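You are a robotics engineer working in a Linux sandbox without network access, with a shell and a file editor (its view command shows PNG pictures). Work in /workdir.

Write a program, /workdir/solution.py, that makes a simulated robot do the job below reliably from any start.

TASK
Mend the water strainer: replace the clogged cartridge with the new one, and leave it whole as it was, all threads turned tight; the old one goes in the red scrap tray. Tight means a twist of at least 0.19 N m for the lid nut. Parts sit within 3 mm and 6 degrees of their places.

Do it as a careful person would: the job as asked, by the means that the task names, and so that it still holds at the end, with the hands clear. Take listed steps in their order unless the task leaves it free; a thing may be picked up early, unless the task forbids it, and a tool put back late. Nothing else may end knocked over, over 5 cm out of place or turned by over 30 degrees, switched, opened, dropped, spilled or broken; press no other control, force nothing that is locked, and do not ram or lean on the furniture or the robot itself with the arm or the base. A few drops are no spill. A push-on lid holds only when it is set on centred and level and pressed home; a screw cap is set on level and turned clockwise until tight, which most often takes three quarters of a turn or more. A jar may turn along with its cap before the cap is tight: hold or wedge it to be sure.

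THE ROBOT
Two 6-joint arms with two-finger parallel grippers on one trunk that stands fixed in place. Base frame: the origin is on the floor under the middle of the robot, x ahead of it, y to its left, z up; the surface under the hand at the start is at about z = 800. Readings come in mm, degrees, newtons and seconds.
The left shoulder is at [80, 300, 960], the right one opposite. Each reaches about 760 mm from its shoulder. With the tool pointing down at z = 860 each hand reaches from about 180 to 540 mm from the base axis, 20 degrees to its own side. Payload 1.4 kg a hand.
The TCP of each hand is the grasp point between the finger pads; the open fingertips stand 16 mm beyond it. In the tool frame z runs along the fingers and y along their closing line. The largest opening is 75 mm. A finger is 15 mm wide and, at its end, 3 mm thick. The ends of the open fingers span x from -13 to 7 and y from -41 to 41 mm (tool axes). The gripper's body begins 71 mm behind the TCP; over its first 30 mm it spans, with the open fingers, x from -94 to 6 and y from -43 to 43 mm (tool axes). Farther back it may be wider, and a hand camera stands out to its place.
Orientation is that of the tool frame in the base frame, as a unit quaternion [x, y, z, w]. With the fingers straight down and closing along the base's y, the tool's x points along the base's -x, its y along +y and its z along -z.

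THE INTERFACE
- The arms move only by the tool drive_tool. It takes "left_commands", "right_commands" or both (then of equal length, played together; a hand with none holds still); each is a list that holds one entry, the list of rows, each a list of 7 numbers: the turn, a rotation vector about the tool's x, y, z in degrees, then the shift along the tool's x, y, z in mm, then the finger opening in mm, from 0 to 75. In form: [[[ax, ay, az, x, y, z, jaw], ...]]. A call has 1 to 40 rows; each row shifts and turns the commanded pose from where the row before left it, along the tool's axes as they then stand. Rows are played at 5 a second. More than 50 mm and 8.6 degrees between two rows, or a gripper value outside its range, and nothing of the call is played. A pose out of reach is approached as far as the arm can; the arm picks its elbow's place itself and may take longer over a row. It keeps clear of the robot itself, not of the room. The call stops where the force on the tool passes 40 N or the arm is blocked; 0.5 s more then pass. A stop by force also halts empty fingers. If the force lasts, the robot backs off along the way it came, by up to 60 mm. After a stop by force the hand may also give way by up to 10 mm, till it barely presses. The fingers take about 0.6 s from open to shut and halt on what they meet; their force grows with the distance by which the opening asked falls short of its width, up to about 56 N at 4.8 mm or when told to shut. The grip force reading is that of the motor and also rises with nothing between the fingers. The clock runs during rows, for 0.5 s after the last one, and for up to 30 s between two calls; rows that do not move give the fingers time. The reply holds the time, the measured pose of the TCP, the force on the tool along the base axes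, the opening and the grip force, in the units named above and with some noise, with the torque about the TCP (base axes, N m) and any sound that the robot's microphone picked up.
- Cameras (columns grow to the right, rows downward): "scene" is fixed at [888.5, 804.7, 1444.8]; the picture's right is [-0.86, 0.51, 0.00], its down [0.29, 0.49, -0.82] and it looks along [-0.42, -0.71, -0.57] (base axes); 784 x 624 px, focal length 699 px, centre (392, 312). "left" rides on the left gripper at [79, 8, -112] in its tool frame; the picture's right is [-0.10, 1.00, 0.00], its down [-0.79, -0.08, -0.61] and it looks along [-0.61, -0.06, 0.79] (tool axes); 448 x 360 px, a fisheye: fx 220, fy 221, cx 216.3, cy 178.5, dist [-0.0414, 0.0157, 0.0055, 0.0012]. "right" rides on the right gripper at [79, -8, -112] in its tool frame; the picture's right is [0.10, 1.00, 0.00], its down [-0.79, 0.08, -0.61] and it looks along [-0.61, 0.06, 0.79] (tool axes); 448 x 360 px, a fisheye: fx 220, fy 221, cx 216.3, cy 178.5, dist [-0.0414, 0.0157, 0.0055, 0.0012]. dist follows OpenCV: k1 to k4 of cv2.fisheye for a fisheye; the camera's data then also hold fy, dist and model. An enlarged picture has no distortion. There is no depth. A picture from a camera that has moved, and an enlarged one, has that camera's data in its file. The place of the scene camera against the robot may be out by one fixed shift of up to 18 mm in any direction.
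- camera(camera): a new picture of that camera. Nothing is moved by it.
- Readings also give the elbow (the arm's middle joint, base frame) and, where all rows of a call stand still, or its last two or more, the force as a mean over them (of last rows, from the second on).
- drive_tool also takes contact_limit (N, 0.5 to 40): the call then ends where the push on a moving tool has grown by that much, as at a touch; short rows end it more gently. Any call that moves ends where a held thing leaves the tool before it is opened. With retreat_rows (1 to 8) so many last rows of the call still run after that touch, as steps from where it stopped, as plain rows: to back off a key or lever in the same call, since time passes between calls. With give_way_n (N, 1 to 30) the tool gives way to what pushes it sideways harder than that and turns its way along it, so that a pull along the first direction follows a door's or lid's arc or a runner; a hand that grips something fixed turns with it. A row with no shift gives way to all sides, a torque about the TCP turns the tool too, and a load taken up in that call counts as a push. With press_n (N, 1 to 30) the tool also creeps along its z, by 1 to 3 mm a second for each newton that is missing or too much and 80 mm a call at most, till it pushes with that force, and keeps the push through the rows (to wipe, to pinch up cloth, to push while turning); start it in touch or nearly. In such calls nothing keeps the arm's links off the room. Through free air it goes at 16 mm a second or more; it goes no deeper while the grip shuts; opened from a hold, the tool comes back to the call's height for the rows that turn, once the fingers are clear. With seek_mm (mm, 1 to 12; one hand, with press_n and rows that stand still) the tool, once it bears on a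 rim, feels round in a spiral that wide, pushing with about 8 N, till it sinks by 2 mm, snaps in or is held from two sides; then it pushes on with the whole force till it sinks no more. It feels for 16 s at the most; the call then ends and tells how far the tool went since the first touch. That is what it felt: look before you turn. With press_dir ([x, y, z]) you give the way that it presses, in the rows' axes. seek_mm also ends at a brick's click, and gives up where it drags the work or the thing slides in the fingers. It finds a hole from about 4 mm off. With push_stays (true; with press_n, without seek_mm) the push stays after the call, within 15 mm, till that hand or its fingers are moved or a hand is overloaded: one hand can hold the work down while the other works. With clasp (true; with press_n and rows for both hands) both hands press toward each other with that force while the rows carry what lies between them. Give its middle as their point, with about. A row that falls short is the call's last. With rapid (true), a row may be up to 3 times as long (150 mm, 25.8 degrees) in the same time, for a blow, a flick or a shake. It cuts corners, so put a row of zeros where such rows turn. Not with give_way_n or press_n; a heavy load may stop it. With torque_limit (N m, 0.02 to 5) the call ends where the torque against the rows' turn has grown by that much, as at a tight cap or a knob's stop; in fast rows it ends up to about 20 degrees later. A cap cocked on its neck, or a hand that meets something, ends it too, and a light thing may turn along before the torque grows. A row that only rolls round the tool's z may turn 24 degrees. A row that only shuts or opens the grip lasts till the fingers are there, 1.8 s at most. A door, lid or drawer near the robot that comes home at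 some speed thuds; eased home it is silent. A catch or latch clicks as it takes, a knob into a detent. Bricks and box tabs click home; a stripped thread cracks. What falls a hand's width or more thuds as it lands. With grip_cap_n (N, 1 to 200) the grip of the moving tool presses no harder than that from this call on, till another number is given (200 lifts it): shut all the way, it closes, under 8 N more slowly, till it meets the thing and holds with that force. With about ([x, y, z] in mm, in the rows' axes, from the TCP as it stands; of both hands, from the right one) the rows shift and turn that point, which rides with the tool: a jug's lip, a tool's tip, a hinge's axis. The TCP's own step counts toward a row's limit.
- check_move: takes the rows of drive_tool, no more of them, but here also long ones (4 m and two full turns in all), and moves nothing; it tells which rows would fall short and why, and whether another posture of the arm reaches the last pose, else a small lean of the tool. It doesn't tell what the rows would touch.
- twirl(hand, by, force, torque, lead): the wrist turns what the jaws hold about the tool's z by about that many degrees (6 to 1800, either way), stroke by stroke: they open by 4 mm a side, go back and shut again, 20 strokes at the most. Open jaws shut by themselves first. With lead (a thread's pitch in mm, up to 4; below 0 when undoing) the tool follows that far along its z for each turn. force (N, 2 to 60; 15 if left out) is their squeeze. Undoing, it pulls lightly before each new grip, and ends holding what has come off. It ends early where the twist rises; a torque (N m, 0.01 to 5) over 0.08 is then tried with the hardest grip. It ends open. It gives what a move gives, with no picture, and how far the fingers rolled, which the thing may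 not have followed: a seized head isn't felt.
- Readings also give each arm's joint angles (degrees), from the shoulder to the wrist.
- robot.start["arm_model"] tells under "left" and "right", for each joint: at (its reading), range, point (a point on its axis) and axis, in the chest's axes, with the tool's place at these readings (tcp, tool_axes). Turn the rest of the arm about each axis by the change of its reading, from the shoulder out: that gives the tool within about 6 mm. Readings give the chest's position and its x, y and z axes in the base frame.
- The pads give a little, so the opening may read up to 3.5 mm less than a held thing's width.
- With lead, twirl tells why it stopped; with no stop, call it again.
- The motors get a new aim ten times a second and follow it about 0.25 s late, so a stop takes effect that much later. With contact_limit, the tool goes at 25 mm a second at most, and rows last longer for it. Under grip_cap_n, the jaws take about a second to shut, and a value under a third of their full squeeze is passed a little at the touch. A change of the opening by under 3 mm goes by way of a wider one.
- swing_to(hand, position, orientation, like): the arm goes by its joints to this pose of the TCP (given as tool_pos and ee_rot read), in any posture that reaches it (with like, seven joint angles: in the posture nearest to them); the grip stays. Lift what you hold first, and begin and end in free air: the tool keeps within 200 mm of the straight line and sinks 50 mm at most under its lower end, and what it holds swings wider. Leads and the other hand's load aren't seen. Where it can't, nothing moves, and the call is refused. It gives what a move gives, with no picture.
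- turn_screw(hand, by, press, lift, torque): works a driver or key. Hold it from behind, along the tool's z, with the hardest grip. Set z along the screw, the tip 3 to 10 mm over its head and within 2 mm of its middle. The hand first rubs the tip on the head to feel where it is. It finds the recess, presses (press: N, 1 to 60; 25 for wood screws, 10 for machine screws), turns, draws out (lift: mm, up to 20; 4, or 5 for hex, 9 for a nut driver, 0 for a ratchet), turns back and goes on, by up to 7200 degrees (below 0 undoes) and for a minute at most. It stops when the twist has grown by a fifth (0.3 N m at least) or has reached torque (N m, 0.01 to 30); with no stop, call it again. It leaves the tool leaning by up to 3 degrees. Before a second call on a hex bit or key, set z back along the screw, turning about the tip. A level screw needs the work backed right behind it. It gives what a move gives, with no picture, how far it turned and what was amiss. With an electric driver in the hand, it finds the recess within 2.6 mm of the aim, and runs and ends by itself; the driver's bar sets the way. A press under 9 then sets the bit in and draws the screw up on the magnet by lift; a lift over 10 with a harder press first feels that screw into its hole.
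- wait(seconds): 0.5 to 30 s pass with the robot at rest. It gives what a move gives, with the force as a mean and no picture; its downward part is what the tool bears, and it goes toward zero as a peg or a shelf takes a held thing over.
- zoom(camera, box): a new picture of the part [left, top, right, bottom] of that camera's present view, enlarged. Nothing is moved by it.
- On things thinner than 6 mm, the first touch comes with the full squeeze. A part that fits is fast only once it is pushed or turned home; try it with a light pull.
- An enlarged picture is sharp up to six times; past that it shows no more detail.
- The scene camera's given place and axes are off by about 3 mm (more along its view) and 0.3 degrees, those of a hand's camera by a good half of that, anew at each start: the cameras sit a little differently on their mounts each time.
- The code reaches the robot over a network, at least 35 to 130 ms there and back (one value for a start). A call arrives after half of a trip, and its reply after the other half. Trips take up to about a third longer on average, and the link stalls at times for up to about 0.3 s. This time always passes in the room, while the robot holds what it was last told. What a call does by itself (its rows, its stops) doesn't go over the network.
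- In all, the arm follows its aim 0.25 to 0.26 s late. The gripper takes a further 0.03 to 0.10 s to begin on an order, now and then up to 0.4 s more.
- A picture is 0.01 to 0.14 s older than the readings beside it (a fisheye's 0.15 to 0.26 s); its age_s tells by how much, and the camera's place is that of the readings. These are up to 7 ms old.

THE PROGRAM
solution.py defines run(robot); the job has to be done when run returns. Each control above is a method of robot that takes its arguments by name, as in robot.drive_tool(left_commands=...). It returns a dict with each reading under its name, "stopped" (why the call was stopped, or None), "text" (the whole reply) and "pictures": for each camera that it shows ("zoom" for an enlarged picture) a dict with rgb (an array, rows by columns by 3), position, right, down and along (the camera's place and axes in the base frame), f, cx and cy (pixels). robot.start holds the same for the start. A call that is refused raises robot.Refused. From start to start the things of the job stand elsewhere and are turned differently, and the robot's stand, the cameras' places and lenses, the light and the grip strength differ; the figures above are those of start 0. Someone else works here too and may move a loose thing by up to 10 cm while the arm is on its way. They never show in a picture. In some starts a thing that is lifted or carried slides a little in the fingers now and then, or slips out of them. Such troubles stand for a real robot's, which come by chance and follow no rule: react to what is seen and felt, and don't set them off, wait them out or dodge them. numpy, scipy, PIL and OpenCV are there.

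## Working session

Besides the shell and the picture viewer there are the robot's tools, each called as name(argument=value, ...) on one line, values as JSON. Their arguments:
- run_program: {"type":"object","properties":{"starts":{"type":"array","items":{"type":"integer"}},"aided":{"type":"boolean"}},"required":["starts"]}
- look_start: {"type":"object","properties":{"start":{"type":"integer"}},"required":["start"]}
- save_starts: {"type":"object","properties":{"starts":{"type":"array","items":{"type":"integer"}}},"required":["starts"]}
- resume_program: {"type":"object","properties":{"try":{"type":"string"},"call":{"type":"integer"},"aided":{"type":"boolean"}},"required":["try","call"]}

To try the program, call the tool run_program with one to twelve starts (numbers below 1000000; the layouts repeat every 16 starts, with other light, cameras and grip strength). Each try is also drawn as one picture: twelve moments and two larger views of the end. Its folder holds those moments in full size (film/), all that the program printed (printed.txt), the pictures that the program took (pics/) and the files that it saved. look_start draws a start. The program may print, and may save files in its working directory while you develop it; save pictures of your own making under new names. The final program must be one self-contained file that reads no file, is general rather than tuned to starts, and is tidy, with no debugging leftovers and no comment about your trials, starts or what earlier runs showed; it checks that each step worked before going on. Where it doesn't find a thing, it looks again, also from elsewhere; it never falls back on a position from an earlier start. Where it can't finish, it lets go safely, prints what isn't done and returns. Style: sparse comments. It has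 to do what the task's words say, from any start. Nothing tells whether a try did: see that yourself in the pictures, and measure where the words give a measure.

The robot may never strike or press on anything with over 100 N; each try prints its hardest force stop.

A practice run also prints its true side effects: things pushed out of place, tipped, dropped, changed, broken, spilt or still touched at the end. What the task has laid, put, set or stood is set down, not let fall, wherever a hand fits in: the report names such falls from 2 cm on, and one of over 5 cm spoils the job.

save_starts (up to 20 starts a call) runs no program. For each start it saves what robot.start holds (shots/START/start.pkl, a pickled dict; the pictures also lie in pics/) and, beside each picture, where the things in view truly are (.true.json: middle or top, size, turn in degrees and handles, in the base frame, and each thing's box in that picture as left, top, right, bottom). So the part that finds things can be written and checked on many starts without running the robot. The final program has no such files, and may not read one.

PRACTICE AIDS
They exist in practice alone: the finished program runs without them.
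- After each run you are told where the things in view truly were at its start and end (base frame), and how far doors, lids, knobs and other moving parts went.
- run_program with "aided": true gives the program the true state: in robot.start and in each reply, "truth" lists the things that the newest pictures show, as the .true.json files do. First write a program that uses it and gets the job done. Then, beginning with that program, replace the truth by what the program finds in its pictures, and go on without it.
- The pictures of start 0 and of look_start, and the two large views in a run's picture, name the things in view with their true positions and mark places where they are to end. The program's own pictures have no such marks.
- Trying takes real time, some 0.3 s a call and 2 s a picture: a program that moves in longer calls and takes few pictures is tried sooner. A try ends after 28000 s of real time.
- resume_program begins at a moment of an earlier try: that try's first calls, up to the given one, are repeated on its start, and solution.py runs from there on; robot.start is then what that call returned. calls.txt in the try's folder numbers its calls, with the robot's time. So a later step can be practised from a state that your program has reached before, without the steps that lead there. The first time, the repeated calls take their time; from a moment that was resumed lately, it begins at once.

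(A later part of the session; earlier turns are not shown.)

```bash
cd /workdir; cat src/c_arm.py
```

```text
# ---------------------------------------------------------------- one arm

FRICTION = np.array([.3, 1.1, 1.05, .85, .55, .65])
PLAY = np.array([.16, .05, .05, .09, .14, .07])
HEAVY = np.array([0, 1, 1, 0, 0, 0], bool)
ELBOW_UP = np.array([0, 35, 70, 65, 90, 0.0])


class Arm:
    """Moves a hand to true poses, allowing for the joints' friction, play and offsets."""

    def __init__(self, robot, side):
        self.robot, self.side = robot, side
        self.chain = Chain(robot.start, side)
        self.shoulder = self.chain.points[0]
        self.bias, self.slack, self.mount = np.zeros(6), np.zeros(6), np.zeros(3)
        self.lag = {1: FRICTION.copy(), -1: -FRICTION}
        self.q = self.chain.q0.copy()
        self.take(robot.start)
        self.aim, self.anchor, self.command, self.in_step = self.q.copy(), self.q.copy(), self.read, True
        self.sag, self.sightings = 0, []
        self.jaw = min(self.width, 75.0)
        self.lens = View(robot.start['pictures'][side], inv(self.read))
        self.camera_error(robot.start['pictures'][side])

    def take(self, reply):
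        def get(name):
            return reply[f'{self.side}_{name}']
        self.reply = reply
        self.read = pose(get('tool_pos'), Rotation.from_quat(get('ee_rot')).as_matrix())
        joints = np.array(get('joint angles'))[Chain.MOVING]
        q = self.chain.inverse(self.read, joints)
        q = joints if q is None else q
        self.slack = np.clip(self.slack + q - self.q, -PLAY, PLAY)
        self.q, self.width = q, get('grip_width')
        self.force = np.array(reply.get(f'{self.side}_mean force', get('ft_force')))
        self.torque = np.array(get('ft_torque'))

    @property
    def T(self):
        return self.chain.forward(self.q + self.bias - self.slack)

    @property
    def pinch(self):
        return carry(self.T, PINCH)

    @property
    def frame(self):
        """The hand's pose as its camera has it."""
        return self.T @ pose(self.mount)

    def levers(self, point, q=None):
        """How a point riding on the hand shifts and turns for a degree of each joint."""
        T, J = self.chain.forward((self.q if q is None else q) + self.bias, True)
        return np.vstack([J[:3] + np.radians(np.cross(J[3:].T, point - T[:3, 3])).T, J[3:]])

    def heading(self, point):
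        return np.degrees(np.arctan2(point[1] - self.shoulder[1], point[0] - self.shoulder[0]))

    def angle(self, T):
        """How far a hand at this pose is turned from the arm's heading."""
        return wrap(yaw_of(T) + 180 - self.heading(carry(T, PINCH)))

    def joints_for(self, T, seed=None):
        """The readings at which the hand truly has this pose, or None."""
        if seed is None:
            heading, seed = self.heading(T[:3, 3]), ELBOW_UP.copy()
            seed[[0, 5]] = np.array([heading, wrap(heading + 180 - yaw_of(T))]) * np.sign(self.chain.axes[0][2])
        q = self.chain.inverse(T, seed + self.bias)
        return None if q is None else q - self.bias

    def room(self, q):
        """Degrees left to the nearest limit."""
        if q is None:
            return -99.0
        return min((q - self.chain.low).min(), (self.chain.high - q).min(), (q[2] - 20) / 2)

    def within_reach(self, T, room=6):
        """The pose, drawn toward the shoulder as far as is needed to keep the elbow bent."""
        inward = -2 * yawed(self.heading(T[:3, 3]))[:, 0]
        for k in range(80):
            if self.room(self.joints_for(shifted(T, k * inward))) > room:
                return shifted(T, k * inward)
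        raise Trouble('a pose is out of reach')

    def route(self, path):
        qs = [self.q]
        for T in path:
            qs.append(self.joints_for(T, qs[-1]))
            if self.room(qs[-1]) < -2:
                raise Trouble('a pose is out of reach')
        return qs[1:]

    def lead(self, q, way=np.zeros(6)):
        """The aim that brings the joints to q when they move this way; an idle shoulder and elbow keep their place."""
        lag = np.select([way > 0, way < 0], [self.lag[1], self.lag[-1]], (self.lag[1] + self.lag[-1]) / 2)
        aim = np.where(HEAVY & (way == 0), self.anchor, q) + lag + self.droop(q)
        return np.clip(aim, self.chain.low + .3, self.chain.high - .3)

    def droop(self, q):
        return self.sag * self.levers(carry(self.chain.forward(q + self.bias), PINCH), q)[2] if self.sag else 0

    def play(self, aims, still=0, jaw=None, **options):
        """Sends the aims as rows, rounded here so that the commanded pose stays known, and then rows that stand still."""
        self.jaw = self.jaw if jaw is None else jaw
        rows, command = [], self.command
        for aim in aims:
            for T in line(command, self.chain.forward(aim), 45, 25 if options.get('rapid') else 8.4):
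                step = inv(command) @ T
                turn, shift = rotvec(step[:3, :3]).round(2), step[:3, 3].round(1)
                rows.append([*turn, *shift])
                command = command @ pose(shift, rot(turn))
        rows = [[float(v) for v in (*row, self.jaw)] for row in rows + [[0] * 6] * still]
        in_step, self.in_step = self.in_step, False
        t0, q0 = NOW[0], self.q  # DEV
        for k in range(0, len(rows), 40):
            self.take(self.robot.drive_tool(**{f'{self.side}_commands': [rows[k:k + 40]]}, **options))
            if self.reply['stopped'] or 'out of reach' in self.reply['text']:
                log('STOP', self.reply['stopped'], self.reply['text'][:300], self.reply['text'][-300:])  # DEV
                self.aim, self.anchor, self.command = self.q.copy(), self.q.copy(), self.read
                raise Trouble('a move was stopped')
        self.aim, self.command, self.in_step = aims[-1], command, in_step
        note(self, q0, aims, t0, options)  # DEV
        if NOW[0] - t0 > len(rows) * .2 + 2.2: log('   SLOW', len(rows), '%.1f' % (NOW[0] - t0), self.q)  # DEV

    def drive(self, qs, still=3, learn=True, **options):
        """Runs through these joint readings, each aim leading by the friction of its joint."""
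        way, run, last, aims = np.zeros(6), np.zeros(6), self.q.copy(), []
        for q in qs:
            moved = np.abs(q - last) > .2
            new = np.where(moved, np.sign(q - last), way)
            run = np.where(new == way, run, 0) + np.abs(q - last) * moved
            way, last = new, np.where(moved, q, last)
            aims.append(self.lead(q + way * PLAY, way))
        self.play(aims, still, **options)
        self.anchor = np.where(way == 0, self.anchor, self.q)
        self.slack = np.where(run > 1.2, way * PLAY, self.slack)
        if learn and still > 1:
            for s in (1, -1):
                k = (way == s) & (run > 1.2)
                self.lag[s][k] += .3 * np.clip(self.aim - self.q - self.droop(self.q) - self.lag[s], -.8, .8)[k]

    def move(self, *poses, step=20.0, **options):
        path = [self.T]
        for T in poses:
            path += line(path[-1], T, step)
        self.drive(self.route(path[1:]), **options)

    def swivel(self, path, press=0, draw=0, **options):
        """Turns the hand about a pinch point with the wrist; the shoulder may press, or draw up toward the end."""
        q, qs, free = self.q.copy(), [], [0, 3, 4, 5]
        kept = np.eye(6)[[0, 1, 3, 5]]
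        kept[2, 3:] = yawed(self.heading(self.pinch))[:, 0]
        up = np.eye(6)[1] / self.levers(self.pinch)[2, 1]
        for k, T in enumerate(path):
            q += up * draw / 8 * (k >= len(path) - 8)
            for _ in range(3):
                now = self.chain.forward(q + self.bias)
                point = carry(now, PINCH)
                error = np.r_[carry(T, PINCH) - point, gap(now, T)[3:]]
                q[free] += np.linalg.solve(kept @ self.levers(point, q)[:, free], kept @ error)
            qs.append(q - up * press)
        self.drive(qs, **options)

    def dip(self, depth, tries=4):
        """Lowers the hand on a known arc by the shoulder alone, pushing a little harder while it falls short."""
        down = -np.eye(6)[1] / self.levers(self.pinch)[2, 1]
        goal, way = self.pinch[2] - depth, np.sign(depth)
        for k in range(tries):
            left = self.pinch[2] - goal + way * 3 * k
            self.drive([self.q + down * left * f for f in np.linspace(0, 1, int(abs(left) / 3) + 2)[1:]], learn=False)
            if way * (self.pinch[2] - goal) < 1.8 or way * self.force[2] > 18:
                return

    def nudge(self, point, error):
        """Shifts a point on the hand by a small (x, y) or (x, y, turn) with the wrist alone."""
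        n, before = len(error), self.q
        d = np.zeros(6)
        d[3:3 + n] = np.linalg.solve(self.levers(point)[[0, 1, 5][:n], 3:3 + n], error)
        way = np.sign(d) * (np.abs(d) > [9, 9, 9, .05, .05, .2])
        d = np.where(way == 0, 0, d + way * PLAY - self.slack)
        push = self.lead(before + d, way)
        self.play([push] * 4 + [self.lead(before + d)])
        for s in (1, -1):
            stuck = s * (self.q - before) < np.minimum(.2, .4 * np.abs(d))
            change = np.where(stuck, s * .25, .4 * (before + d - self.q))
            self.lag[s] = np.clip(self.lag[s] + change * (way == s), s * FRICTION - .8, s * FRICTION + .8)
        log('   nudge', d[3:] * 10, (self.q - before) * 10, self.lag[1][3:] * 10, self.lag[-1][3:] * 10)  # DEV

    def rest(self, jaw=None, rows=1):
        """Stops pushing: the aim goes to where the arm is."""
        self.play([self.lead(self.q)], rows - 1, jaw)

    def resync(self):
        """After a stop the commanded pose is unknown; a swing to the present pose sets it anew."""
        q, read = self.q, self.read
        self.take(self.robot.swing_to(hand=self.side, position=read[:3, 3].tolist(),
                                      orientation=Rotation.from_matrix(read[:3, :3]).as_quat().tolist(),
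                                      like=self.reply[f'{self.side}_joint angles']))
        self.aim, self.anchor, self.command, self.in_step = q, self.q.copy(), read, True

    def camera_error(self, data):
        """The part of the camera's given place that does not ride with the hand, fitted over all its pictures."""
        self.sightings.append(np.c_[np.eye(3), self.read[:3, :3], data['position'] - self.read[:3, 3]])
        rows = np.vstack(self.sightings)
        weights = np.ones(len(rows))
        for _ in range(3):
            A = np.vstack([rows * weights[:, None], .2 * np.eye(3, 7)])
            x = np.linalg.lstsq(A[:, :6], A[:, 6], rcond=None)[0]
            weights = 1 / np.hypot(1, (rows[:, :6] @ x - rows[:, 6]) / .4)
        if np.abs(rows[-3:, :6] @ x - rows[-3:, 6]).max() > .7: log('   MOVING', rows[-3:, :6] @ x - rows[-3:, 6], x)  # DEV
        return x[:3]

    def look(self, points=None):
        """A picture from the hand, enlarged on the points if any are given."""
        if points is not None:
            u = self.lens.project(carry(inv(self.T), points))
            h, w = self.lens.mask.shape
            half = np.clip(np.ptp(u, axis=0).max() / 2 + 4, 32, 115)
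            x, y = np.clip((u.min(0) + u.max(0)) / 2, [half + 40, half], [w - 40 - half, h - half])
            box = [int(v) for v in (x - half, y - half, x + half, y + half)]
            data = self.robot.zoom(camera=self.side, box=box)['pictures']['zoom']
        else:
            data = self.robot.camera(camera=self.side)['pictures'][self.side]
        view = View(data, self.frame @ inv(self.read) @ pose(-self.camera_error(data)))
        view.cover_fingers(self.T, self.width)
        return view


class Whereabouts:
    """Kalman filter for each arm's joint offsets and camera mount, and the strainer's x, y and heading."""

    def __init__(self, arms):
        self.arms, self.x = arms, np.array([420, 0, -90.0])
        self.P = np.diag([0] * 6 + [1.2] * 3 + [0] * 6 + [1.2] * 3 + [200, 200, 90.0]) ** 2
        for k, arm in enumerate(arms):
            spread = inv(arm.chain.forward(ELBOW_UP, True)[1]) @ np.diag([6, 6, 4, 3, 3, 3.0])
            self.P[9 * k:9 * k + 6, 9 * k:9 * k + 6] = spread @ spread.T

    @property
    def T(self):
        return pose([*self.x[:2], TABLE], yawed(self.x[2]))

    def loosen(self, mm):
        self.P[18:, 18:] += np.diag([mm, mm, .7 * mm]) ** 2

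    def update(self, arm, fit):
        """Takes in the strainer's pose as a picture from this arm gave it."""
        k = 9 * self.arms.index(arm)
        in_hand = inv(arm.frame) @ fit.T
        self.P[k:k + 6, k:k + 6] += np.diag([.1, .07, .07, .1, .1, .1]) ** 2
        prior, shift = np.r_[np.concatenate([np.r_[a.bias, a.mount] for a in self.arms]), self.x], np.zeros(21)
        for step in range(5):
            seen = arm.frame @ in_hand
            H = np.zeros((6, 21))
            H[:, k:k + 6] = -arm.levers(seen[:3, 3])
            H[:3, k + 6:k + 9] = -arm.T[:3, :3]
            H[[0, 1, 5], [18, 19, 20]] = 1
            weight = inv(H @ self.P @ H.T + fit.spread + .01 * np.eye(6))
            off = np.r_[seen[:3, 3] - self.T[:3, 3], rotvec(seen[:3, :3] @ yawed(-yaw_of(seen)))[:2],
                        wrap(yaw_of(seen) - self.x[2])] + H @ shift
            if step == 0 and off @ weight @ off > 30:
                log('   gate', off, off @ weight @ off)  # DEV
                self.loosen(np.abs(off[[0, 1, 5]]).max() * 2)
                self.P[k:k + 6, k:k + 6] += np.eye(6) * (np.abs(off[2:5]).max() / 5) ** 2
                continue
            gain = self.P @ H.T @ weight
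            shift = gain @ off
            first, second = self.arms
            first.bias, first.mount, second.bias, second.mount, self.x = np.split(prior + shift, [6, 9, 15, 18])
        self.P -= gain @ H @ self.P
```

```bash
cd /workdir; sed -n 1,480p src/d_job.py
```

```text
# ---------------------------------------------------------------- the job

LEAN = 10      # at this lean the wrist stands right over the pinch point
SWING = 95     # half a stroke on a nut, in degrees
THREAD = 1440  # degrees from home to free
TIGHT = .19    # N m
LEVEL = 888    # fingers and loads cross the bench above this height
TRUNK = 185    # the robot's own stand ends short of this x
STRAINER = (72, 28, 66)
PARK = {'right': hand_pose([245, -330, 995], 0, LEAN), 'left': hand_pose([235, 300, 1000], 0, LEAN)}
GATE = hand_pose([235, 80, 990], -20, LEAN)    # the left hand's way round the leaflet
LOOKOUTS = {'right': [([260, -110, 985], 10), ([270, -270, 985], 0), ([280, 20, 975], 30), ([370, -150, 960], 15),
                      ([260, -420, 975], -15)],
            'left': [([235, 80, 985], -20), ([260, -10, 975], -30), ([340, 60, 960], -10)]}
TIP, QUARTER = 46, 72    # a fallen part is gripped at this lean and turned by this much
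TURNING_SIDE = upright([360, -350])    # the right half of the bench has the room for that
HULL = ([[x, y, z] for x, z in [(30, -70), (70, -84), (96, -99), (110, -117)] for y in range(-30, 31, 20)] +
        [[x, y, z] for x, z in [(-48, -40), (-70, -60), (-94, -71), (-94, -110), (-94, -170), (-94, -290), (6, -290)]
         for y in range(-44, 45, 22)])
RETRY_OFFSETS = [(.4, 0), (1, 0), (-.8, 0), (2, 0), (.4, 1.4), (.4, -1.4), (-2, 0)]    # ahead of the hand, across


class Part:
    """A loose thing: half length, half width and height, how high and wide it is gripped, its seat's x and z."""

    def __init__(self, name, shape, guesses, size, pinch=0, width=0, seat=(0, 0), fitted=False, sag=0, tilts=(0,)):
        self.name, self.guesses, self.standing = name, guesses, (shape, size, pinch)
        self.width, self.seat, self.fitted, self.sag, self.tilts = width, seat, fitted, sag, tilts
        self.T, self.upset = None, False
        self.lay(0)

    def lay(self, tilt):
        """Takes the part to rest at this tilt; its pose T stays a level one, at the ground under its waist."""
        shape, size, pinch = self.standing
        R = rot([tilt, 0, 0])
        waist = R @ UP * min(pinch, 25)
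        box = corners(pose(-waist, R), size)
        drop = -box[:, 2].min()
        self.tilt, self.stance = tilt, pose(UP * drop - waist, R)
        self.shape, self.size = posed(shape, self.stance), (*np.abs(box[:, :2]).max(0), np.ptp(box[:, 2]))
        self.pinch = max(9, drop) if tilt else pinch
        self.round = size[0] == size[1] and tilt % 180 == 0


class Nut(Part):
    def __init__(self, x):
        super().__init__('a nut', nut_shape, nut_guesses, (13, 13, 16), 11, 23.5, (x, LID_TOP), True,
                         tilts=(0, 90, 180))
        self.tight, self.turned = True, 0


class Job:
    def __init__(self, robot):
        self.right, self.left = self.arms = [Arm(robot, 'right'), Arm(robot, 'left')]
        self.arm, self.calibrated = None, set()
        self.strainer = Whereabouts(self.arms)
        self.bare, self.margin = np.zeros(GRID.shape[:2], bool), 6
        self.nuts = [Nut(STUD_X), Nut(-STUD_X)]
        self.lid = Part('the lid', lid_shape, lid_guesses, (70, 26, 24), 18, 43.6, (0, BODY_TOP), True, .13)
        self.old = Part('the old cartridge', old_shape, cartridge_guesses(BROWN), (16, 16, 50), 45, 30.6,
                        (0, WELL_FLOOR), True, tilts=(0, 90))
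        self.new = Part('the new cartridge', new_shape, cartridge_guesses(LIGHT), (16, 16, 50), 45, 30.4,
                        (0, WELL_FLOOR), tilts=(0, 90, 180))
        self.tray = Part('the tray', tray_shape, tray_guesses, (61, 60, 30))
        self.parts = [*self.nuts, self.lid, self.old, self.new, self.tray]
        self.held = self.grip = None

    def steps(self):
        first, second = self.nuts
        return [('raise the hands', self.clear_start),
                ('find the parts', self.survey),
                ('take off the first nut', lambda: self.take_off_nut(first)),
                ('take off the second nut', lambda: self.take_off_nut(second)),
                ('take off the lid', self.take_off_lid),
                ('scrap the old cartridge', self.scrap_old),
                ('fit the new cartridge', self.fit_new),
                ('put the lid back', self.fit_lid),
                ('screw on the second nut', lambda: self.screw_on(second)),
                ('screw on the first nut', lambda: self.screw_on(first))]

    def on_strainer(self, x, z):
        return carry(self.strainer.T, [x, 0, z])

    def seat(self, part):
        return pose(self.on_strainer(*part.seat), self.strainer.T[:3, :3])

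    def stations(self, part):
        """The lowest and the highest pose of the part on its way in and out of the strainer."""
        return [self.seat(part), raised(self.seat(part), 72 - part.seat[1])]

    @property
    def load(self):
        """The held part's pose."""
        return self.arm.frame @ self.grip

    # ------------------------------------------------------------ getting about

    def clear_start(self):
        self.right.move(raised(self.right.T, max(0, 930 - self.right.pinch[2])), PARK['right'], step=30, still=0)
        left = self.left
        if left.pinch[2] < 970:
            heading, radius = left.heading(left.pinch), np.linalg.norm((left.pinch - left.shoulder)[:2])
            low, axis = raised(left.T, max(0, 915 - left.pinch[2])), left.shoulder * [1, 1, 0]
            last = -np.degrees(np.arcsin(min(1, (left.shoulder[1] - 100) / radius)))
            arc = [pose(axis + yawed(a - heading) @ (low[:3, 3] - axis), low[:3, :3])
                   for a in np.arange(heading, last, -4)]
            left.move(low, step=10)
            left.move(*arc, GATE, step=30, still=0)
        left.move(PARK['left'], step=30, still=0)

    def below_level(self, T):
        return LEVEL + (max(0, self.held.pinch - 12) if self.held else 0) - carry(T, PINCH)[2]

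    def rise(self):
        lack = self.below_level(self.arm.T)
        if lack > 6:
            self.arm.move(self.arm.within_reach(raised(self.arm.T, lack + 3)), step=10, still=1)

    def travel(self, T, **options):
        """Goes up, across and down to the pose."""
        self.rise()
        arm, lack = self.arm, self.below_level(T)
        above = arm.within_reach(raised(T, max(0, lack)))
        turn = arm.angle(T) - arm.angle(arm.T) + arm.heading(T[:3, 3]) - arm.heading(arm.pinch)
        if abs(turn) > 140 or tilt_of(inv(arm.T) @ T) > 45:
            ends = arm.pinch, carry(above, PINCH)
            arm.move(*[arm.within_reach(hand_pose(point, arm.heading(point), LEAN)) for point in ends], still=0)
        if lack > 6:
            arm.move(above, step=30, still=1, **options)
            arm.move(T, step=12)
        else:
            arm.move(above, step=30, **options)

    def stow(self):
        if self.arm:
            self.rise()
            self.arm.move(*[GATE] * (self.arm is self.left), PARK[self.arm.side], step=35, still=0)
            self.arm = None

    def use(self, arm):
        if arm is not self.arm:
            self.stow()
            self.arm = arm
            if arm is self.left:
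                arm.move(GATE, step=35, still=0)
        if arm not in self.calibrated:
            self.seek_strainer(here=False)

    def apart(self, arm, points):
        """Whether the hand keeps clear of the other one, which is parked, at these points."""
        other = PARK['left' if arm is self.right else 'right']
        return np.linalg.norm(np.asarray(points)[..., :2] - other[:2, 3], axis=-1) > 210

    def choose(self, part, poses, later=(), leans=(10, 15, 20, 25, 30, 35, 40)):
        """The arm and the least lean that reach the part in all these poses, and if possible in the later ones too."""
        def room(arm, lean, T):
            point = carry(T, [0, 0, part.pinch])
            yaw = arm.heading(point) if part.round else self.square_to(yaw_of(T), point, arm)
            return arm.room(arm.joints_for(hand_pose(point, yaw, lean))) if self.apart(arm, point) else -99
        for goals, enough in [([*poses, *later], 10), ([*poses, *later], 5), (poses, 10), (poses, 0)]:
            for lean in leans:
                rooms = {arm: min(room(arm, lean, T) for T in goals) for arm in self.arms}
                arm = max(rooms, key=lambda a: min(rooms[a], 15) + 3 * (a is self.arm and rooms[a] > enough))
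                if rooms[arm] > enough:
                    log('choose', arm.side, lean, '%.1f' % rooms[arm], len(goals))  # DEV
                    return arm, lean
        raise Trouble('neither arm reaches the work')

    # ------------------------------------------------------------ looking

    def look(self, points=None):
        view = self.arm.look(points)
        if self.held:
            for dz in (-2, 2):
                view.cover(corners(raised(self.load, dz), self.held.size, 1.5))
        return view

    def overviews(self, here=True, glance=True):
        """Whole pictures: from where the hand is, then from the lookouts."""
        for lookout in [None] * here + LOOKOUTS[self.arm.side]:
            if lookout:
                self.travel(hand_pose(*lookout, 20))
                if glance:
                    self.glance(24)
            view = self.look()
            if lookout and glance:
                self.bare |= bare_bench(view)
            shot('over', view)  # DEV
            yield view

    def strainer_shape(self):
        return strainer_shape(self.lid.fitted, [nut.seat[0] for nut in self.nuts if nut.tight],
                              [nut.seat[0] for nut in self.nuts if nut.fitted and not nut.tight])

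    def seek_strainer(self, here=True):
        shape = self.strainer_shape()
        for overview in self.overviews(here, glance=False):
            for point in brass_patches(overview)[:3]:
                T = upright(point, self.strainer.x[2])
                view = self.look(corners(T, (85, 85, 66)))
                fit = locate(view, shape, T, (40, 40, 25, 5, 5, 90), 44, range(-90, 90, 10), (-18, 0, 18), 4)
                fit = locate(view, shape, fit.T, (15, 15, 15, 4, 4, 5), 8, (-3, 0, 3))
                shot('seek', view, fit); log('seek %.2f' % fit.score, fit.T[:3, 3], '%.1f %.1f' % (yaw_of(fit.T), tilt_of(fit.T)), tr('body'))  # DEV
                if fit.score > .62:
                    fit.spread *= 6
                    self.strainer.update(self.arm, fit)
                    self.calibrated.add(self.arm)
                    return
        raise Trouble('the strainer is not to be seen')

    def glance(self, reach):
        """Brings the strainer's place up to date with a picture from the hand, and returns that if it shows it."""
        T = self.strainer.T
        view = self.look(corners(T, STRAINER, reach))
        spread = np.array([-1, 0, 1] if reach > 10 else [0])
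        fit = locate(view, self.strainer_shape(), T, (15, 15, 15, 5, 5, 5), reach, 5 * spread, 10 * spread,
                     max(2.5, reach / 10))
        shot('s', view, fit); log('   sight %.2f' % fit.score, gap(T, fit.T), self.arm.mount, self.strainer.x)  # DEV
        if fit.score > .62 and tilt_of(fit.T) < 6:
            self.strainer.update(self.arm, fit)
            return view

    def sight(self, reach=6):
        view = self.glance(reach) or self.glance(36)
        if not view:
            raise Trouble('the strainer is not where it was')
        return view

    def hover(self, target, **options):
        """Travels to a pose that is given against the strainer, and makes sure of it."""
        for _ in range(3):
            self.travel(target(), **options)
            self.sight(20)
            if np.linalg.norm(gap(self.arm.T, self.arm.within_reach(target()))[:3]) < 12:
                return
        raise Trouble('the hand does not get over the strainer')

    def seated(self, part, view=None, play=4):
        """Whether a picture shows the part at its seat, or at most `play` above it."""
        T = self.seat(part)
        view = view or self.look(corners(T, part.size, 20))
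        if part in (self.old, self.new):
            colour = view.colour(carry(T, [[x, y, z] for x in (-8, 0, 8) for y in (-8, 0, 8) for z in (42, 49)]))
            shot('seated', view); log('   seated', part.name, colour * 10)  # DEV
            return colour[BROWN] > .3 if part is self.old else colour[BRASS] < .25
        if part is self.lid:
            fit = locate(view, part.shape, T, [.7] * 6, 1, step=1)
        else:
            fit = locate(view, part.shape, raised(T, 2), (.7, .7, 4, 1, 1, 1), 1, lifts=(-2, 0, 2), step=1)
        shot('seated', view, fit); log('   seated', part.name, '%.2f' % fit.score, gap(T, fit.T), '%.0f' % getattr(part, 'turned', 0))  # DEV
        return fit.score > (.52 if part is self.lid else .42) and -5 < fit.T[2, 3] - T[2, 3] < play

    def examine(self, part, T, reach, tilts):
        """Fits the part, at the best of these tilts, to an enlarged picture of the place T."""
        perched = T[2, 3] > TABLE + 14 or tilt_of(T) > 8
        if not perched:
            T = raised(upright(T[:3, 3], yaw_of(T)), 2 * (part is self.new))
        view = self.look(corners(T, part.size, reach + 8 * (len(tilts) > 1)))
        slant = 8 if perched and part is self.lid else 1.5
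        fits, kept = [], part.tilt
        for tilt in tilts:
            part.lay(tilt)
            turns = range(-48, 48, 6) if reach > 15 else (-5, 0, 5)
            if tilt and len(tilts) > 1:
                turns = range(-180, 180, 15)
            fit = locate(view, part.shape, T, (reach, reach, 4 + 3 * perched, slant, slant, .1 if part.round else 30), reach,
                         (0,) if part.round else turns, (-8, 0, 8) if part.round else (0,), min(4, part.size[0] / 8))
            axis = carry(fit.T @ part.stance, [[0, 0, z] for z in range(10, 51, 4)])
            if part is self.new and view.colour(axis)[BROWN] > .33 or self.taken(part, fit.T):
                fit.score = 0
            fit.tilt = tilt
            fits.append(fit)
        part.lay(kept)
        fit = max(fits, key=lambda fit: fit.score + .02 * (fit.tilt == kept))
        shot('ex', view, fit); log('   examine', part.name, fit.tilt, ' '.join('%.2f' % f.score for f in fits), gap(T, fit.T), fit.T[:3, 3], '%.0f' % yaw_of(fit.T), *[tr(part.name[-3:], 'nuts' * (part in self.nuts))] * (len(fits) > 1))  # DEV
        return fit

    def guesses(self, part, overview):
        """The likeliest places of the part in a whole picture: on the bench, and after a fall on the strainer."""
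        yield from part.guesses(overview, part.T, 0)[:8 if part.upset else 4]
        if part.upset and part not in (self.old, self.new):
            for T in part.guesses(overview, part.T, LID_TOP if self.lid.fitted else BODY_TOP):
                if distance_from(self.strainer.T, STRAINER[:2], T[:2, 3]) < part.size[1]:
                    yield T

    def taken(self, part, T):
        """Whether another nut is known to be at this place."""
        others = [self.seat(nut) if nut.fitted else nut.T for nut in self.nuts if nut is not part]
        return part is not self.lid and any(S is not None and np.linalg.norm(gap(T, S)[:2]) < 20 for S in others)

    def spot(self, part, overview):
        fits = []
        for T in self.guesses(part, overview):
            if not self.taken(part, T):
                fits.append(self.examine(part, T, 16, part.tilts if part.upset else (0,)))
                if fits[-1].score > .62:
                    break
        best = max(fits, key=lambda fit: fit.score, default=None)
        if best and best.score > .52:
            part.T = best.T
            part.lay(best.tilt)
            return True
        return False

    def find(self, part):
        """Looks where the part was, then all round; tells whether it still lay as it had."""
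        if part.T is not None:
            fit = self.examine(part, part.T, 14, part.tilts if part.upset else (0,))
            if fit.score > .5:
                same = fit.tilt == part.tilt and (not fit.tilt or part.round or abs(gap(part.T, fit.T)[5]) < 30)
                part.T = fit.T
                part.lay(fit.tilt)
                return same
        for arm in [self.arm] + [a for a in self.arms if a is not self.arm and not self.held]:
            self.use(arm)
            if any(self.spot(part, overview) for overview in self.overviews()):
                log('FOUND', part.name, part.tilt, part.T[:3, 3], '%.0f' % yaw_of(part.T), tr(part.name[-3:], 'nuts'))  # DEV
                return False
        part.upset = True
        raise Trouble(part.name + ' is not to be seen')

    def holds(self, part):
        return abs(self.arm.width - part.width) < 4

    def check_hold(self):
        """Measures how the part lies in the fingers."""
        arm, part = self.arm, self.held
        if not self.holds(part):
            raise Trouble(part.name + ' is not in the fingers')
        if part.tilt:
            return
        view = arm.look(corners(self.load, part.size, 10))
        fits = []
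        for tilt, reach in [(0, 6), (0, 10), (-12, 8), (12, 8)]:
            T = arm.frame @ pose(PINCH, rot([0, tilt, 0])) @ pose(-PINCH) @ self.grip
            sigma = reach / 2 * np.array([1, 1, 1, 1, 1, .03 if part.round else 1])
            fits.append(locate(view, part.shape, T, sigma, reach, lifts=reach * np.array([-.7, 0, .7]), step=1.5))
            if fits[-1].score > .62:
                break
        fit = max(fits, key=lambda fit: fit.score - .08 * (fit is not fits[0]))
        shot('held', view, fit); log('   held', part.name, '%.2f' % fit.score, gap(self.load, fit.T), 'tilt %.1f' % tilt_of(fit.T), arm.width, len(fits))  # DEV
        if fit.score > .5:
            self.grip = inv(arm.frame) @ fit.T

    # ------------------------------------------------------------ picking up

    def things(self, part):
        """The pose and size of all that the job has on the bench, but for this part."""
        return [(self.strainer.T, (100, 26, 66))] + [(p.T, p.size) for p in self.parts if p is not part and p.T is not None]

    def clearance(self, part, points):
        """How far points on the bench lie from the other things; tall ones count as wider."""
        return np.min([distance_from(T, size, points) - .3 * max(0, size[2] - 16) for T, size in self.things(part)], 0)

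    def fingers(self, part, point, yaw):
        """Where the open fingers come down beside the part."""
        return point[:2] + np.outer((-1, 1), yawed(yaw)[:2, 1]) * (part.width / 2 + 18)

    def finger_room(self, part, point, yaw):
        """How far the fingers keep from other things; in a low grip, also from all that is not bare bench."""
        fingers = self.fingers(part, point, yaw)
        room = self.clearance(part, fingers)
        return (np.minimum(room, at_cells(inside(self.bare), fingers)) if part.pinch < 30 else room).min()

    def square_to(self, yaw, point, arm):
        """The hand heading at the point that closes the fingers along a thing with this heading."""
        return arm.heading(point) + wrap(yaw + 90 - arm.heading(point), 180)

    def lid_twist(self, arm):
        """The hand's heading against the lid's when the lid is gripped on the strainer."""
        return self.square_to(self.strainer.x[2], self.on_strainer(0, 0), arm) - self.strainer.x[2]

    def facing(self, part, lean):
        """The hand heading for picking the part off the bench."""
        arm, point = self.arm, carry(part.T, [0, 0, part.pinch])
        heading, skyline = arm.heading(point), self.skyline(part)

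        def reaches(yaw):
            return arm.room(arm.joints_for(hand_pose(point, yaw, lean))) > 10

        if part is self.lid and reaches(yaw_of(part.T) + self.lid_twist(arm)):
            return yaw_of(part.T) + self.lid_twist(arm)
        if not part.round:
            return self.square_to(yaw_of(part.T), point, arm)

        def worth(yaw):
            walled = at_cells(skyline, carry(hand_pose(point, yaw, lean), HULL)[:, :2]).max() > TABLE + 100
            return min(self.finger_room(part, point, yaw), 12) - .02 * abs(yaw - heading) + 30 * reaches(yaw) - 8 * walled
        return max(heading + np.arange(-90, 91, 15), key=worth)

    def settle_on(self, target, look, tolerance=1.6):
        """Brings the open fingers to the target, by looking and correcting."""
        arm, bumps = self.arm, 0

        def error():
            return carry(target(), PINCH) - arm.pinch

        for k in range(9):
            look()
            log('   settle', error())  # DEV
            if np.abs(error()).max() > 14:
                break
            grace = min(.3 * k, 1.5)
            level = abs(error()[2]) < 2.6 + grace
            if level and np.linalg.norm(error()[:2]) < tolerance + grace:
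                return
            bearing = not level and arm.force[2] > 14
            bumps += bearing
            if bumps > 2:
                break
            if k == 5 or bearing or k == 2 and not level:
                arm.move(arm.within_reach(raised(target(), 16), 4), step=8, still=1)
                arm.move(arm.within_reach(target(), 4), step=8)
                continue
            if not level:
                arm.dip(-error()[2])
            if np.linalg.norm(error()[:2]) > tolerance:
                arm.nudge(arm.pinch, error()[:2])
        raise Trouble('the fingers do not get round the part')

    def take_up(self, part, T):
        """Notes that the part, whose pose is T, now rides with the hand."""
        if part.round:
            T = pose(T[:3, 3], yawed(yaw_of(self.arm.T) + 180))
        self.held, self.grip, self.arm.sag = part, inv(self.arm.frame) @ T, part.sag
        part.T, part.fitted, part.upset = None, False, part.tilt != 0

    def shut_on(self, part):
        self.arm.rest(0, 2)
        log('grasp', part.name, self.arm.width, self.arm.force)  # DEV
        if not self.holds(part):
            raise Trouble('the fingers missed ' + part.name)

    def skyline(self, part):
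        """The height that the hand has to keep over each cell of the bench; things far from the work count as tall."""
        x, y = GRID[..., 0], GRID[..., 1]
        tops = np.select([self.bare, x < 470], [0, 22], 60)
        tops[:near_edge(self.bare) + 6] = 0
        tops[x < TRUNK] = 130
        tops[(y > self.tray.T[1, 3] + 60) | (x > 465) & (y < self.strainer.x[1] - 350)] = 400
        for T, size in self.things(part):
            tops = np.maximum(tops, size[2] * (distance_from(T, size) == 0))
        return TABLE + 10 + cv2.dilate(np.float32(tops), np.ones((9, 9)))

    def can_lean(self, T, skyline):
        """Whether the arm reaches this pose with the whole hand clear of the things on the bench."""
        hull = carry(T, HULL)
        return ((hull[:, 2] > at_cells(skyline, hull[:, :2])).all() and
                all(self.arm.room(self.arm.joints_for(raised(T, dz))) > 13 for dz in (0, 75)))

    def tipping(self, part, T, skyline):
        """The hand heading from which a fallen part at T can be gripped for a quarter turn, or None."""
        point = carry(T, [0, 0, part.pinch])
        yaws = self.arm.heading(point) + np.array([0, 25, -25, 50, -50]) if part.round else [yaw_of(T) + 90]
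        return next((yaw for yaw in yaws if self.can_lean(hand_pose(point, yaw, TIP), skyline) and
                     self.finger_room(part, point, yaw) > 8), None)

    def pick(self, part, later):
        """Picks the part up as it lies, if possible with an arm that also reaches its later poses."""
        def target(height):
            if part.round:
                return hand_pose(carry(part.T, [0, 0, height]), yaw, lean)
            return part.T @ hand_pose([0, 0, height], twist, lean)

        def look():
            fit = self.examine(part, part.T, 10, [part.tilt])
            if fit.score < .45:
                raise Trouble(part.name + ' is not where it was')
            part.T = fit.T

        if part.T is None:
            self.find(part)
        for _ in range(6):
            fallen = part.tilt and part is not self.old
            arm, lean = self.choose(part, [part.T, raised(part.T, 30)], [TURNING_SIDE] if fallen else later)
            self.use(arm)
            yaw = None
            if fallen and part.T[2, 3] < TABLE + 14:
```

```bash
cd /workdir; sed -n 481,960p src/d_job.py
```

```text
                yaw = self.tipping(part, part.T, self.skyline(part))
            yaw, lean = (self.facing(part, lean), lean) if yaw is None else (yaw, TIP)
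            twist = yaw - yaw_of(part.T)
            log('pick', part.name, part.tilt, lean, '%.0f' % wrap(yaw - arm.heading(part.T[:3, 3])))  # DEV
            self.travel(target(max(LEVEL - part.T[2, 3], part.size[2] + 30)), jaw=part.width + 26)
            if self.find(part):
                arm.move(arm.within_reach(target(part.size[2] + 20), 2), step=12)
                if self.find(part):
                    break
        else:
            raise Trouble(part.name + ' is not where it was')
        arm.move(target(part.pinch + 1), step=8)
        try:
            self.settle_on(lambda: target(part.pinch), look)
        except Trouble:
            for finger in self.fingers(part, part.T[:3, 3], yaw) if arm.force[2] > 8 else ():
                self.bare &= np.linalg.norm(GRID - finger, axis=-1) > 5
            raise
        self.shut_on(part)
        T = part.T if tilt_of(part.T) > 5 else pose(part.T[:3, 3], yawed(yaw_of(part.T)))
        if lean == TIP:
            T = pose(T[:3, 3], yawed(yaw - 90 if part.round else yaw_of(T))) @ part.stance
            part.lay(max(5, part.tilt - QUARTER))
            T = T @ inv(part.stance)
        self.take_up(part, T)
        self.rise()

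    def fetch(self, part, later):
        """Picks the part up; one that has fallen over is first stood up again, a quarter turn at a time."""
        for _ in range(8):
            if not self.held:
                self.pick(part, later)
            if not part.tilt or part is self.old:
                return
            self.park()
            self.find(part)
        raise Trouble(part.name + ' cannot be stood up')

    def lift_out(self, part, jaw, later=()):
        """Draws the lid or the old cartridge straight up out of its seat."""
        def target(height):
            point = self.on_strainer(0, part.seat[1] + part.pinch + height)
            yaw = arm.heading(point) if part.round else self.square_to(self.strainer.x[2], point, arm)
            return hand_pose(point, yaw, lean)

        arm, lean = self.choose(part, self.stations(part), later)
        self.use(arm)
        self.hover(lambda: target(32), jaw=jaw)
        arm.move(target(1), step=8)
        self.settle_on(lambda: target(0), self.sight)
        self.shut_on(part)
        self.take_up(part, self.seat(part))
        for height in (9, 25, 47) if part.round else (38,):
            arm.move(target(height), step=6)
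            log('pull', arm.pinch - self.on_strainer(0, 0), arm.force, tr('clog', 'body'))  # DEV
        self.sight()
        self.check_hold()

    # ------------------------------------------------------------ putting down

    def carrying(self, point, yaw):
        """The hand pose that stands the held part upright at this point."""
        return pose(point, yawed(yaw)) @ inv(pose(self.arm.mount) @ self.grip)

    def release(self):
        part, self.held, self.arm.sag = self.held, None, 0
        self.arm.rest(rows=2)
        self.arm.rest(part.width + 18, 2)

    def set_down(self, point, yaw):
        arm, part = self.arm, self.held
        self.check_hold()
        arm.move(self.carrying(point, yaw), step=8)
        if self.load[2, 3] > point[2] + 2.5:
            arm.dip(self.load[2, 3] - point[2] + 1, 3)
        log('set', self.load[:3, 3], point, arm.force)  # DEV
        if self.load[2, 3] > point[2] + 7:
            raise Trouble('something is in the way of ' + part.name)
        part.T = upright(self.load[:3, 3], yaw)
        self.release()
        self.rise()
        arm.rest(rows=2)

    def free_spot(self, part, arm, bare):
        """The pose on bare bench, within the arm's reach, that leaves most room round the part; None if too little."""
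        bench = bare & (np.arange(len(bare)) >= near_edge(bare))[:, None]
        clear = np.minimum(inside(bench), self.clearance(part, GRID))
        radius = np.linalg.norm(GRID - arm.shoulder[:2], axis=-1)
        allowed = (np.abs(radius - 350) < 120) & (GRID[..., 1] < self.tray.T[1, 3] - 25) & self.apart(arm, GRID)
        beyond = GRID + (GRID - arm.shoulder[:2]) * 100 / radius[..., None]
        allowed &= (np.abs(GRID[..., 0] - 335) < 120) & (at_cells(self.skyline(part), beyond) < TABLE + 100)
        if part.tilt:
            return self.turning_spot(part, clear * allowed)
        way = np.linalg.norm(GRID - self.seat(part)[:2, 3], axis=-1)
        bearing = np.degrees(np.arctan2(*(GRID - arm.shoulder[:2]).T[::-1])).T
        best = []
        for turn in (0,) if part.round else range(-80, 81, 20):
            yaw = self.strainer.x[2] + turn
            along = (part.size[0] - part.size[1]) / CELL * yawed(yaw)[:2, 0]
            room = np.min([np.roll(clear, np.int32(along * k), (0, 1)) for k in np.linspace(-1, 1, 5)], 0)
            handy = part.round or np.abs(wrap(yaw + self.lid_twist(arm) - bearing)) < 85
            worth = np.where(allowed & handy, np.minimum(room, part.size[1] + 30) - .04 * way - .03 * abs(turn), -99)
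            cell = np.unravel_index(worth.argmax(), worth.shape)
            best.append((worth[cell], room[cell], upright(GRID[cell], yaw)))
        worth, room, T = max(best, key=lambda b: b[0])
        log('spot', part.name, T[:2, 3], '%.0f %.0f' % (yaw_of(T), room)); barepic(self, bare, T, part)  # DEV
        return T if worth > -99 and room > part.size[1] + self.margin else None

    def turning_spot(self, part, clear):
        """A pose at which the hand can lay a fallen part down, and if possible grip it for its next quarter turn."""
        points, clear, skyline = GRID[::5, ::5].reshape(-1, 2), clear[::5, ::5].ravel(), self.skyline(part)
        worth = np.minimum(clear, 55) - .04 * np.linalg.norm(points - self.on_strainer(0, 0)[:2], axis=1)
        points = [points[k] for k in np.argsort(-worth) if clear[k] > part.size[1] + self.margin + 6]
        for ahead in (part.tilt > 20, False):
            for turn in sorted(range(-180, 180, 10), key=abs):
                for point in points[::1 + len(points) // 80]:
                    T = upright(point, self.arm.heading(point) - 90 + turn)
                    if (self.can_lean(self.carrying(T[:3, 3], yaw_of(T)), skyline) and
                            not (ahead and self.tipping(part, T, skyline) is None)):
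                        log('spot', part.name, part.tilt, T[:2, 3], turn, ahead)  # DEV
                        return T

    def park(self):
        """Sets the held part down on a bare piece of bench."""
        arm, part = self.arm, self.held
        bare, T = self.bare.copy(), None
        for _ in range(4):
            spot = self.free_spot(part, arm, bare)
            if spot is None or T is not None and np.linalg.norm(gap(T, spot)[:2]) < 6:
                break
            T = upright(spot[:3, 3], arm.heading(spot[:3, 3])) if part.round else spot
            self.travel(self.carrying(T[:3, 3] + UP * (LEVEL - TABLE - 10), yaw_of(T)))
            view = self.look()
            shot('spot', view)  # DEV
            bare &= ~in_the_way(view, distance_from(T, part.size) < 25)
        if T is None:
            list(self.overviews(here=False))
            self.margin = max(self.margin - 3, -9)
            raise Trouble('there is no room on the bench for ' + part.name)
        try:
            self.set_down(T[:3, 3], yaw_of(T))
        except Trouble:
            self.bare &= distance_from(T, part.size) > 0
            raise

    def line_up(self, yaw, mouth, offset):
        """Brings the held part over its seat, just above the height `mouth`; tells whether it got there."""
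        arm, part = self.arm, self.held
        for k in range(12):
            self.sight()
            foot = self.load[:3, 3]
            above, arc = foot[2] - TABLE - mouth, arm.levers(foot)[:3, 1]
            error = (self.seat(part)[:2, 3] + yawed(yaw_of(arm.T) + 180)[:2, :2] @ offset - foot[:2] +
                     arc[:2] / arc[2] * (above + 1))
            if not part.round:
                error = np.r_[error, wrap(yaw() - yaw_of(self.load))]
            log('   servo', '%.1f' % above, error)  # DEV
            if np.linalg.norm(error) > 18:
                break
            if not 1.5 < above < 13:
                arm.dip(above - 7)
            elif np.linalg.norm(error) > .6 + .1 * k:
                arm.nudge(foot, error)
            else:
                return True
        return False

    def insert(self, yaw, mouth, seat):
        """Lowers the held part into the strainer, from the height `mouth` to the height `seat`."""
        arm, part = self.arm, self.held
        x, touch = part.seat[0], 0

        def goal(z):
            return self.carrying(self.on_strainer(x, z), yaw())

        def height():
            return self.load[2, 3] - TABLE

        self.hover(lambda: goal(max(mouth + 20, 78)))
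        for ahead, across in RETRY_OFFSETS:
            self.check_hold()
            arm.move(goal(mouth + 8), step=8)
            if self.line_up(yaw, mouth, (ahead - .85 * touch, across)):
                arm.dip(height() - max(seat, mouth - 9), 3)
                self.sight()
                log('dipped', '%.1f' % (height() - mouth), self.load[:3, 3] - self.on_strainer(x, 0), arm.force, tr(part.name[-3:], 'nuts'))  # DEV
                if height() > mouth - 4:
                    # The height of the touch shows how far the pictures are out along the line of sight.
                    touch = np.clip(height() - mouth, -3, 2)
                else:
                    if height() > seat + 2:
                        arm.move(goal(seat - 3), step=5)
                        self.sight()
                    log('lowered', '%.1f' % (height() - seat), self.load[:3, 3] - self.on_strainer(x, 0), arm.force)  # DEV
                    if height() > seat + 2:
                        arm.dip(height() - seat + 4, 2)
                        self.sight()
                        log('pressed', '%.1f' % (height() - seat), self.load[:3, 3] - self.on_strainer(x, 0), arm.force)  # DEV
                    if height() < seat + 3:
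                        part.fitted = True
                        self.release()
                        return self.rise()
            arm.move(goal(mouth + 20), step=6)
            self.sight()
        raise Trouble(part.name + ' does not go in')

    def missing(self, part):
        """Notes that the part is not at its seat after all."""
        part.fitted, part.upset, part.T = False, True, upright(self.seat(part)[:3, 3], self.strainer.x[2])
        return Trouble(part.name + ' is not in its place')

    # ------------------------------------------------------------ the nuts

    def on_nut(self, nut, angle, z=None):
        point = self.on_strainer(nut.seat[0], z or LID_TOP + 11.5 + np.clip(nut.turned, 0, THREAD) / 360)
        return hand_pose(point, self.arm.heading(point) + angle, LEAN)

    def hand_angle(self):
        return self.arm.angle(self.arm.T)

    def roll(self, nut, to, per=8, **options):
        """Turns the hand about the stud to this angle from the arm's heading."""
        start = self.hand_angle()
        angles = np.linspace(start, to, int(abs(to - start) / per) + 2)[1:]
        self.arm.swivel([self.on_nut(nut, angle) for angle in angles], **options)

    def straddle(self, nut, start):
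        """Puts the open fingers round a nut, after trying the stroke out above it."""
        self.use(self.choose(nut, self.stations(nut), leans=[LEAN])[0])
        arm, seen = self.arm, False
        self.hover(lambda: self.on_nut(nut, 0, 84), jaw=44)
        for angle in (-start, 0, start):
            self.roll(nut, angle, 16, rapid=True, still=4)
            seen |= self.seated(nut, self.sight(), 9)
        nut.tight = False
        if not seen:
            raise self.missing(nut)
        arm.move(arm.within_reach(self.on_nut(nut, start), 4), jaw=41, step=8)
        self.settle_on(lambda: self.on_nut(nut, start), self.sight)
        self.shut_on(nut)

    def regrip(self, nut, start):
        self.arm.rest(41)
        self.strainer.loosen(.3)
        self.roll(nut, start, 16, rapid=True, still=4)
        self.settle_on(lambda: self.on_nut(nut, start), self.sight, 2.2)
        self.shut_on(nut)

    def stroke(self, nut, to, **options):
        start = self.hand_angle()
        try:
            self.roll(nut, to, learn=False, still=1, **options)
        finally:
            nut.turned += self.hand_angle() - start
        log('stroke %.0f' % nut.turned, self.arm.width, self.seat(nut)[:3, 3] - self.arm.pinch, self.arm.force, self.arm.torque * 100, nut_truth(self, nut))  # DEV
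        if not self.holds(nut):
            raise Trouble('the fingers slipped off a nut')

    def unscrew(self, nut):
        self.straddle(nut, -SWING)
        arm = self.arm
        for _ in range(14):
            if nut.turned + 2 * SWING < THREAD + 40:
                self.stroke(nut, SWING)
            else:
                before, grip = arm.pinch[2], inv(arm.frame) @ raised(self.seat(nut), 3.6)
                self.stroke(nut, SWING, draw=20)
                log('drawn', arm.pinch[2] - before, arm.force)  # DEV
                if arm.pinch[2] < before + 14:
                    arm.dip(arm.pinch[2] - before - 26, 2)
                log('lift', arm.pinch[2] - before, arm.force)  # DEV
                if arm.pinch[2] > before + 7:
                    return self.take_up(nut, arm.frame @ grip)
            self.regrip(nut, -SWING)
        raise Trouble('a nut does not come off')

    def screw_on(self, nut):
        if not nut.fitted:
            self.fetch(nut, self.stations(nut))
            nut.turned = THREAD
            self.insert(lambda: self.arm.heading(self.seat(nut)[:3, 3]), STUD_TOP, LID_TOP + 4)
        self.straddle(nut, SWING)
        idle = [.06]
        while nut.turned > 45:
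            if self.hand_angle() < 0:
                self.regrip(nut, SWING)
            to = max(-SWING, self.hand_angle() - nut.turned + 35)
            try:
                self.stroke(nut, to, press=4 * (nut.turned > THREAD - 500), torque_limit=.3)
            except Trouble:
                nut.turned = 0
                raise
            idle.append(self.arm.torque[2])
        self.tighten(nut, np.median(idle))

    def tighten(self, nut, idle):
        """Turns on in small steps till the twist is well over what the task asks."""
        arm, angle, firm = self.arm, self.hand_angle(), 0
        for _ in range(150):
            twist = arm.torque[2] - idle
            firm = firm + 1 if twist > TIGHT + .05 else 0
            if firm > 5 or firm > 1 and twist > TIGHT + .14:
                break
            if angle < -SWING:
                self.regrip(nut, SWING)
                angle = self.hand_angle()
            angle -= np.clip((TIGHT + .16 - twist) / .03, 2.5, 12)
            self.stroke(nut, angle)
        else:
            raise Trouble('a nut does not come tight')
        arm.rest(44, 2)
        nut.turned = 0
        self.rise()
        for angle in (self.hand_angle(), 0, 45):
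            self.roll(nut, angle, 16, rapid=True, still=3)
            if self.seated(nut, self.sight(), 2.5):
                nut.tight = True
                return print('A nut is down on the lid, tight at %.2f N m.' % twist)
        raise Trouble('a nut is not down on the lid')

    # ------------------------------------------------------------ the other steps

    def survey(self):
        self.use(self.right)
        self.hover(lambda: hand_pose(self.on_strainer(0, 130), self.arm.heading(self.on_strainer(0, 0)), LEAN))
        self.bare |= bare_bench(self.look())
        for k, overview in enumerate(self.overviews(here=False)):
            unseen = [part for part in (self.tray, self.new) if part.T is None and not self.spot(part, overview)]
            if k >= 2 and not unseen:
                break
        for part in unseen:
            self.use(self.left)
            self.find(part)
        log('survey', self.tray.T[:3, 3], self.new.T[:3, 3], self.strainer.x, tr('tray', 'new c', 'body'))  # DEV
        # Room is kept for the lid before the nuts are put down.
        self.lid.T = self.free_spot(self.lid, self.choose(self.lid, self.stations(self.lid))[0], self.bare)

    def take_off_nut(self, nut):
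        if nut.fitted:
            self.unscrew(nut)
        if self.held:
            self.park()
        self.find(nut)

    def take_off_lid(self):
        if self.lid.fitted:
            self.lift_out(self.lid, 66)
        if self.held:
            self.park()
        self.find(self.lid)

    def over_tray(self, height):
        return self.tray.T[:3, 3] * [1, 1, 0] + [0, -12, TABLE + height]

    def scrapped(self):
        """Whether the old cartridge is seen in the tray."""
        view = self.look()
        layers, shown = view.plan(18)
        area = (layers[BROWN][shown & (distance_from(self.tray.T, (45, 45)) == 0)] > .25).sum() * CELL ** 2
        shot('tray', view); log('scrapped', area, tr('clog', 'tray'))  # DEV
        return area > 500

    def scrap_old(self):
        later = [pose(self.over_tray(z)) for z in (3, 55)]
        if self.old.fitted:
            self.lift_out(self.old, 54, later)
        elif not self.held:
            self.use(self.choose(self.old, later)[0])
            self.travel(hand_pose(self.over_tray(110), self.arm.heading(self.over_tray(0)) / 2, LEAN))
            self.find(self.tray)
            if self.scrapped():
                return
            self.fetch(self.old, later)
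        for _ in range(4):
            yaw = self.arm.heading(self.over_tray(0)) / 2 + yaw_of(self.load) - yaw_of(self.arm.T) - 180
            self.travel(self.carrying(self.over_tray(76), yaw))
            if self.find(self.tray):
                self.set_down(self.over_tray(3), yaw)
                if self.scrapped():
                    return
                break
        raise Trouble('the old cartridge is not in the tray')

    def fit_new(self):
        if not self.new.fitted:
            self.fetch(self.new, self.stations(self.new))
            self.insert(lambda: self.arm.heading(self.on_strainer(0, 0)), BODY_TOP, WELL_FLOOR)
        if not self.seated(self.new, self.sight()):
            raise self.missing(self.new)
        log(tr('new c', 'body'))  # DEV

    def fit_lid(self):
        if not self.lid.fitted:
            self.fetch(self.lid, self.stations(self.lid))
            middle = self.on_strainer(0, 0)
            roll = self.arm.angle(self.carrying(middle, self.strainer.x[2]))
            self.insert(lambda: self.strainer.x[2] + 180 * (abs(roll) > 110), STUD_TOP, BODY_TOP)
        if not self.seated(self.lid, self.sight()):
            raise Trouble('the lid is not down on the strainer')
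        log(tr('r lid', 'body'))  # DEV

    # ------------------------------------------------------------ trouble

    def come_free(self):
        """Takes stock of the fingers after a trouble and lifts the hand; returns a part that has slipped out."""
        lost = self.held if self.held and not self.holds(self.held) else None
        if lost:
            lost.T, lost.upset = upright(self.load[:3, 3], yaw_of(self.load)), True
            lost.lay(0)
            self.held, self.arm.sag = None, 0
            log('LOST', lost.name, self.load[:3, 3], tr(lost.name[-3:], 'nuts'))  # DEV
        if self.arm:
            if not self.held:
                self.arm.rest(max(self.arm.width, 44), 2)
            self.rise()
        for arm in self.arms:
            if not arm.in_step:
                arm.resync()
        return lost

    def recover(self, afresh):
        """Gets ready for another try; `afresh` also gives up the present grip."""
        lost = self.come_free()
        if lost and np.linalg.norm(gap(lost.T, self.seat(lost))[:2]) < 20 and self.seated(lost, play=6):
            lost.T, lost.fitted = None, True
        if self.arm:
            self.seek_strainer()
        if afresh and self.held:
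            self.park()

    def attempt(self, step, tries=7):
        """Does a step, trying again after trouble; returns the last trouble if it cannot be done."""
        for k in range(tries):
            try:
                if k:
                    self.recover(k in (3, 5))
                return step()
            except Exception as error:
                log('TROUBLE', repr(error), tb())  # DEV
                trouble = error
        return trouble

    def leave(self):
        """Puts down what is still held and takes the hand away."""
        for k in range(4):
            try:
                self.come_free()
                if self.held and k < 2:
                    self.park()
                elif self.held:
                    self.arm.dip(self.load[2, 3] - TABLE, 1)
                    self.release()
                return self.stow()
            except Exception as error:
                print('While clearing away:', error)


def run(robot):
    robot = Spy(robot)  # DEV
    job = Job(robot)
    steps = job.steps()
    steps = dev_steps(job, steps)  # DEV
    for k, (name, step) in enumerate(steps):
        log('=====', name)  # DEV
        trouble = job.attempt(step)
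        if trouble:
            print('Stopped: %s. Not done: %s.' % (trouble, ', '.join(name for name, _ in steps[k:])))
            break
    else:
        print('The strainer is mended.')
    job.leave()
    log('end', tr('nuts', 'r lid', 'body', 'cartridge'))  # DEV
```

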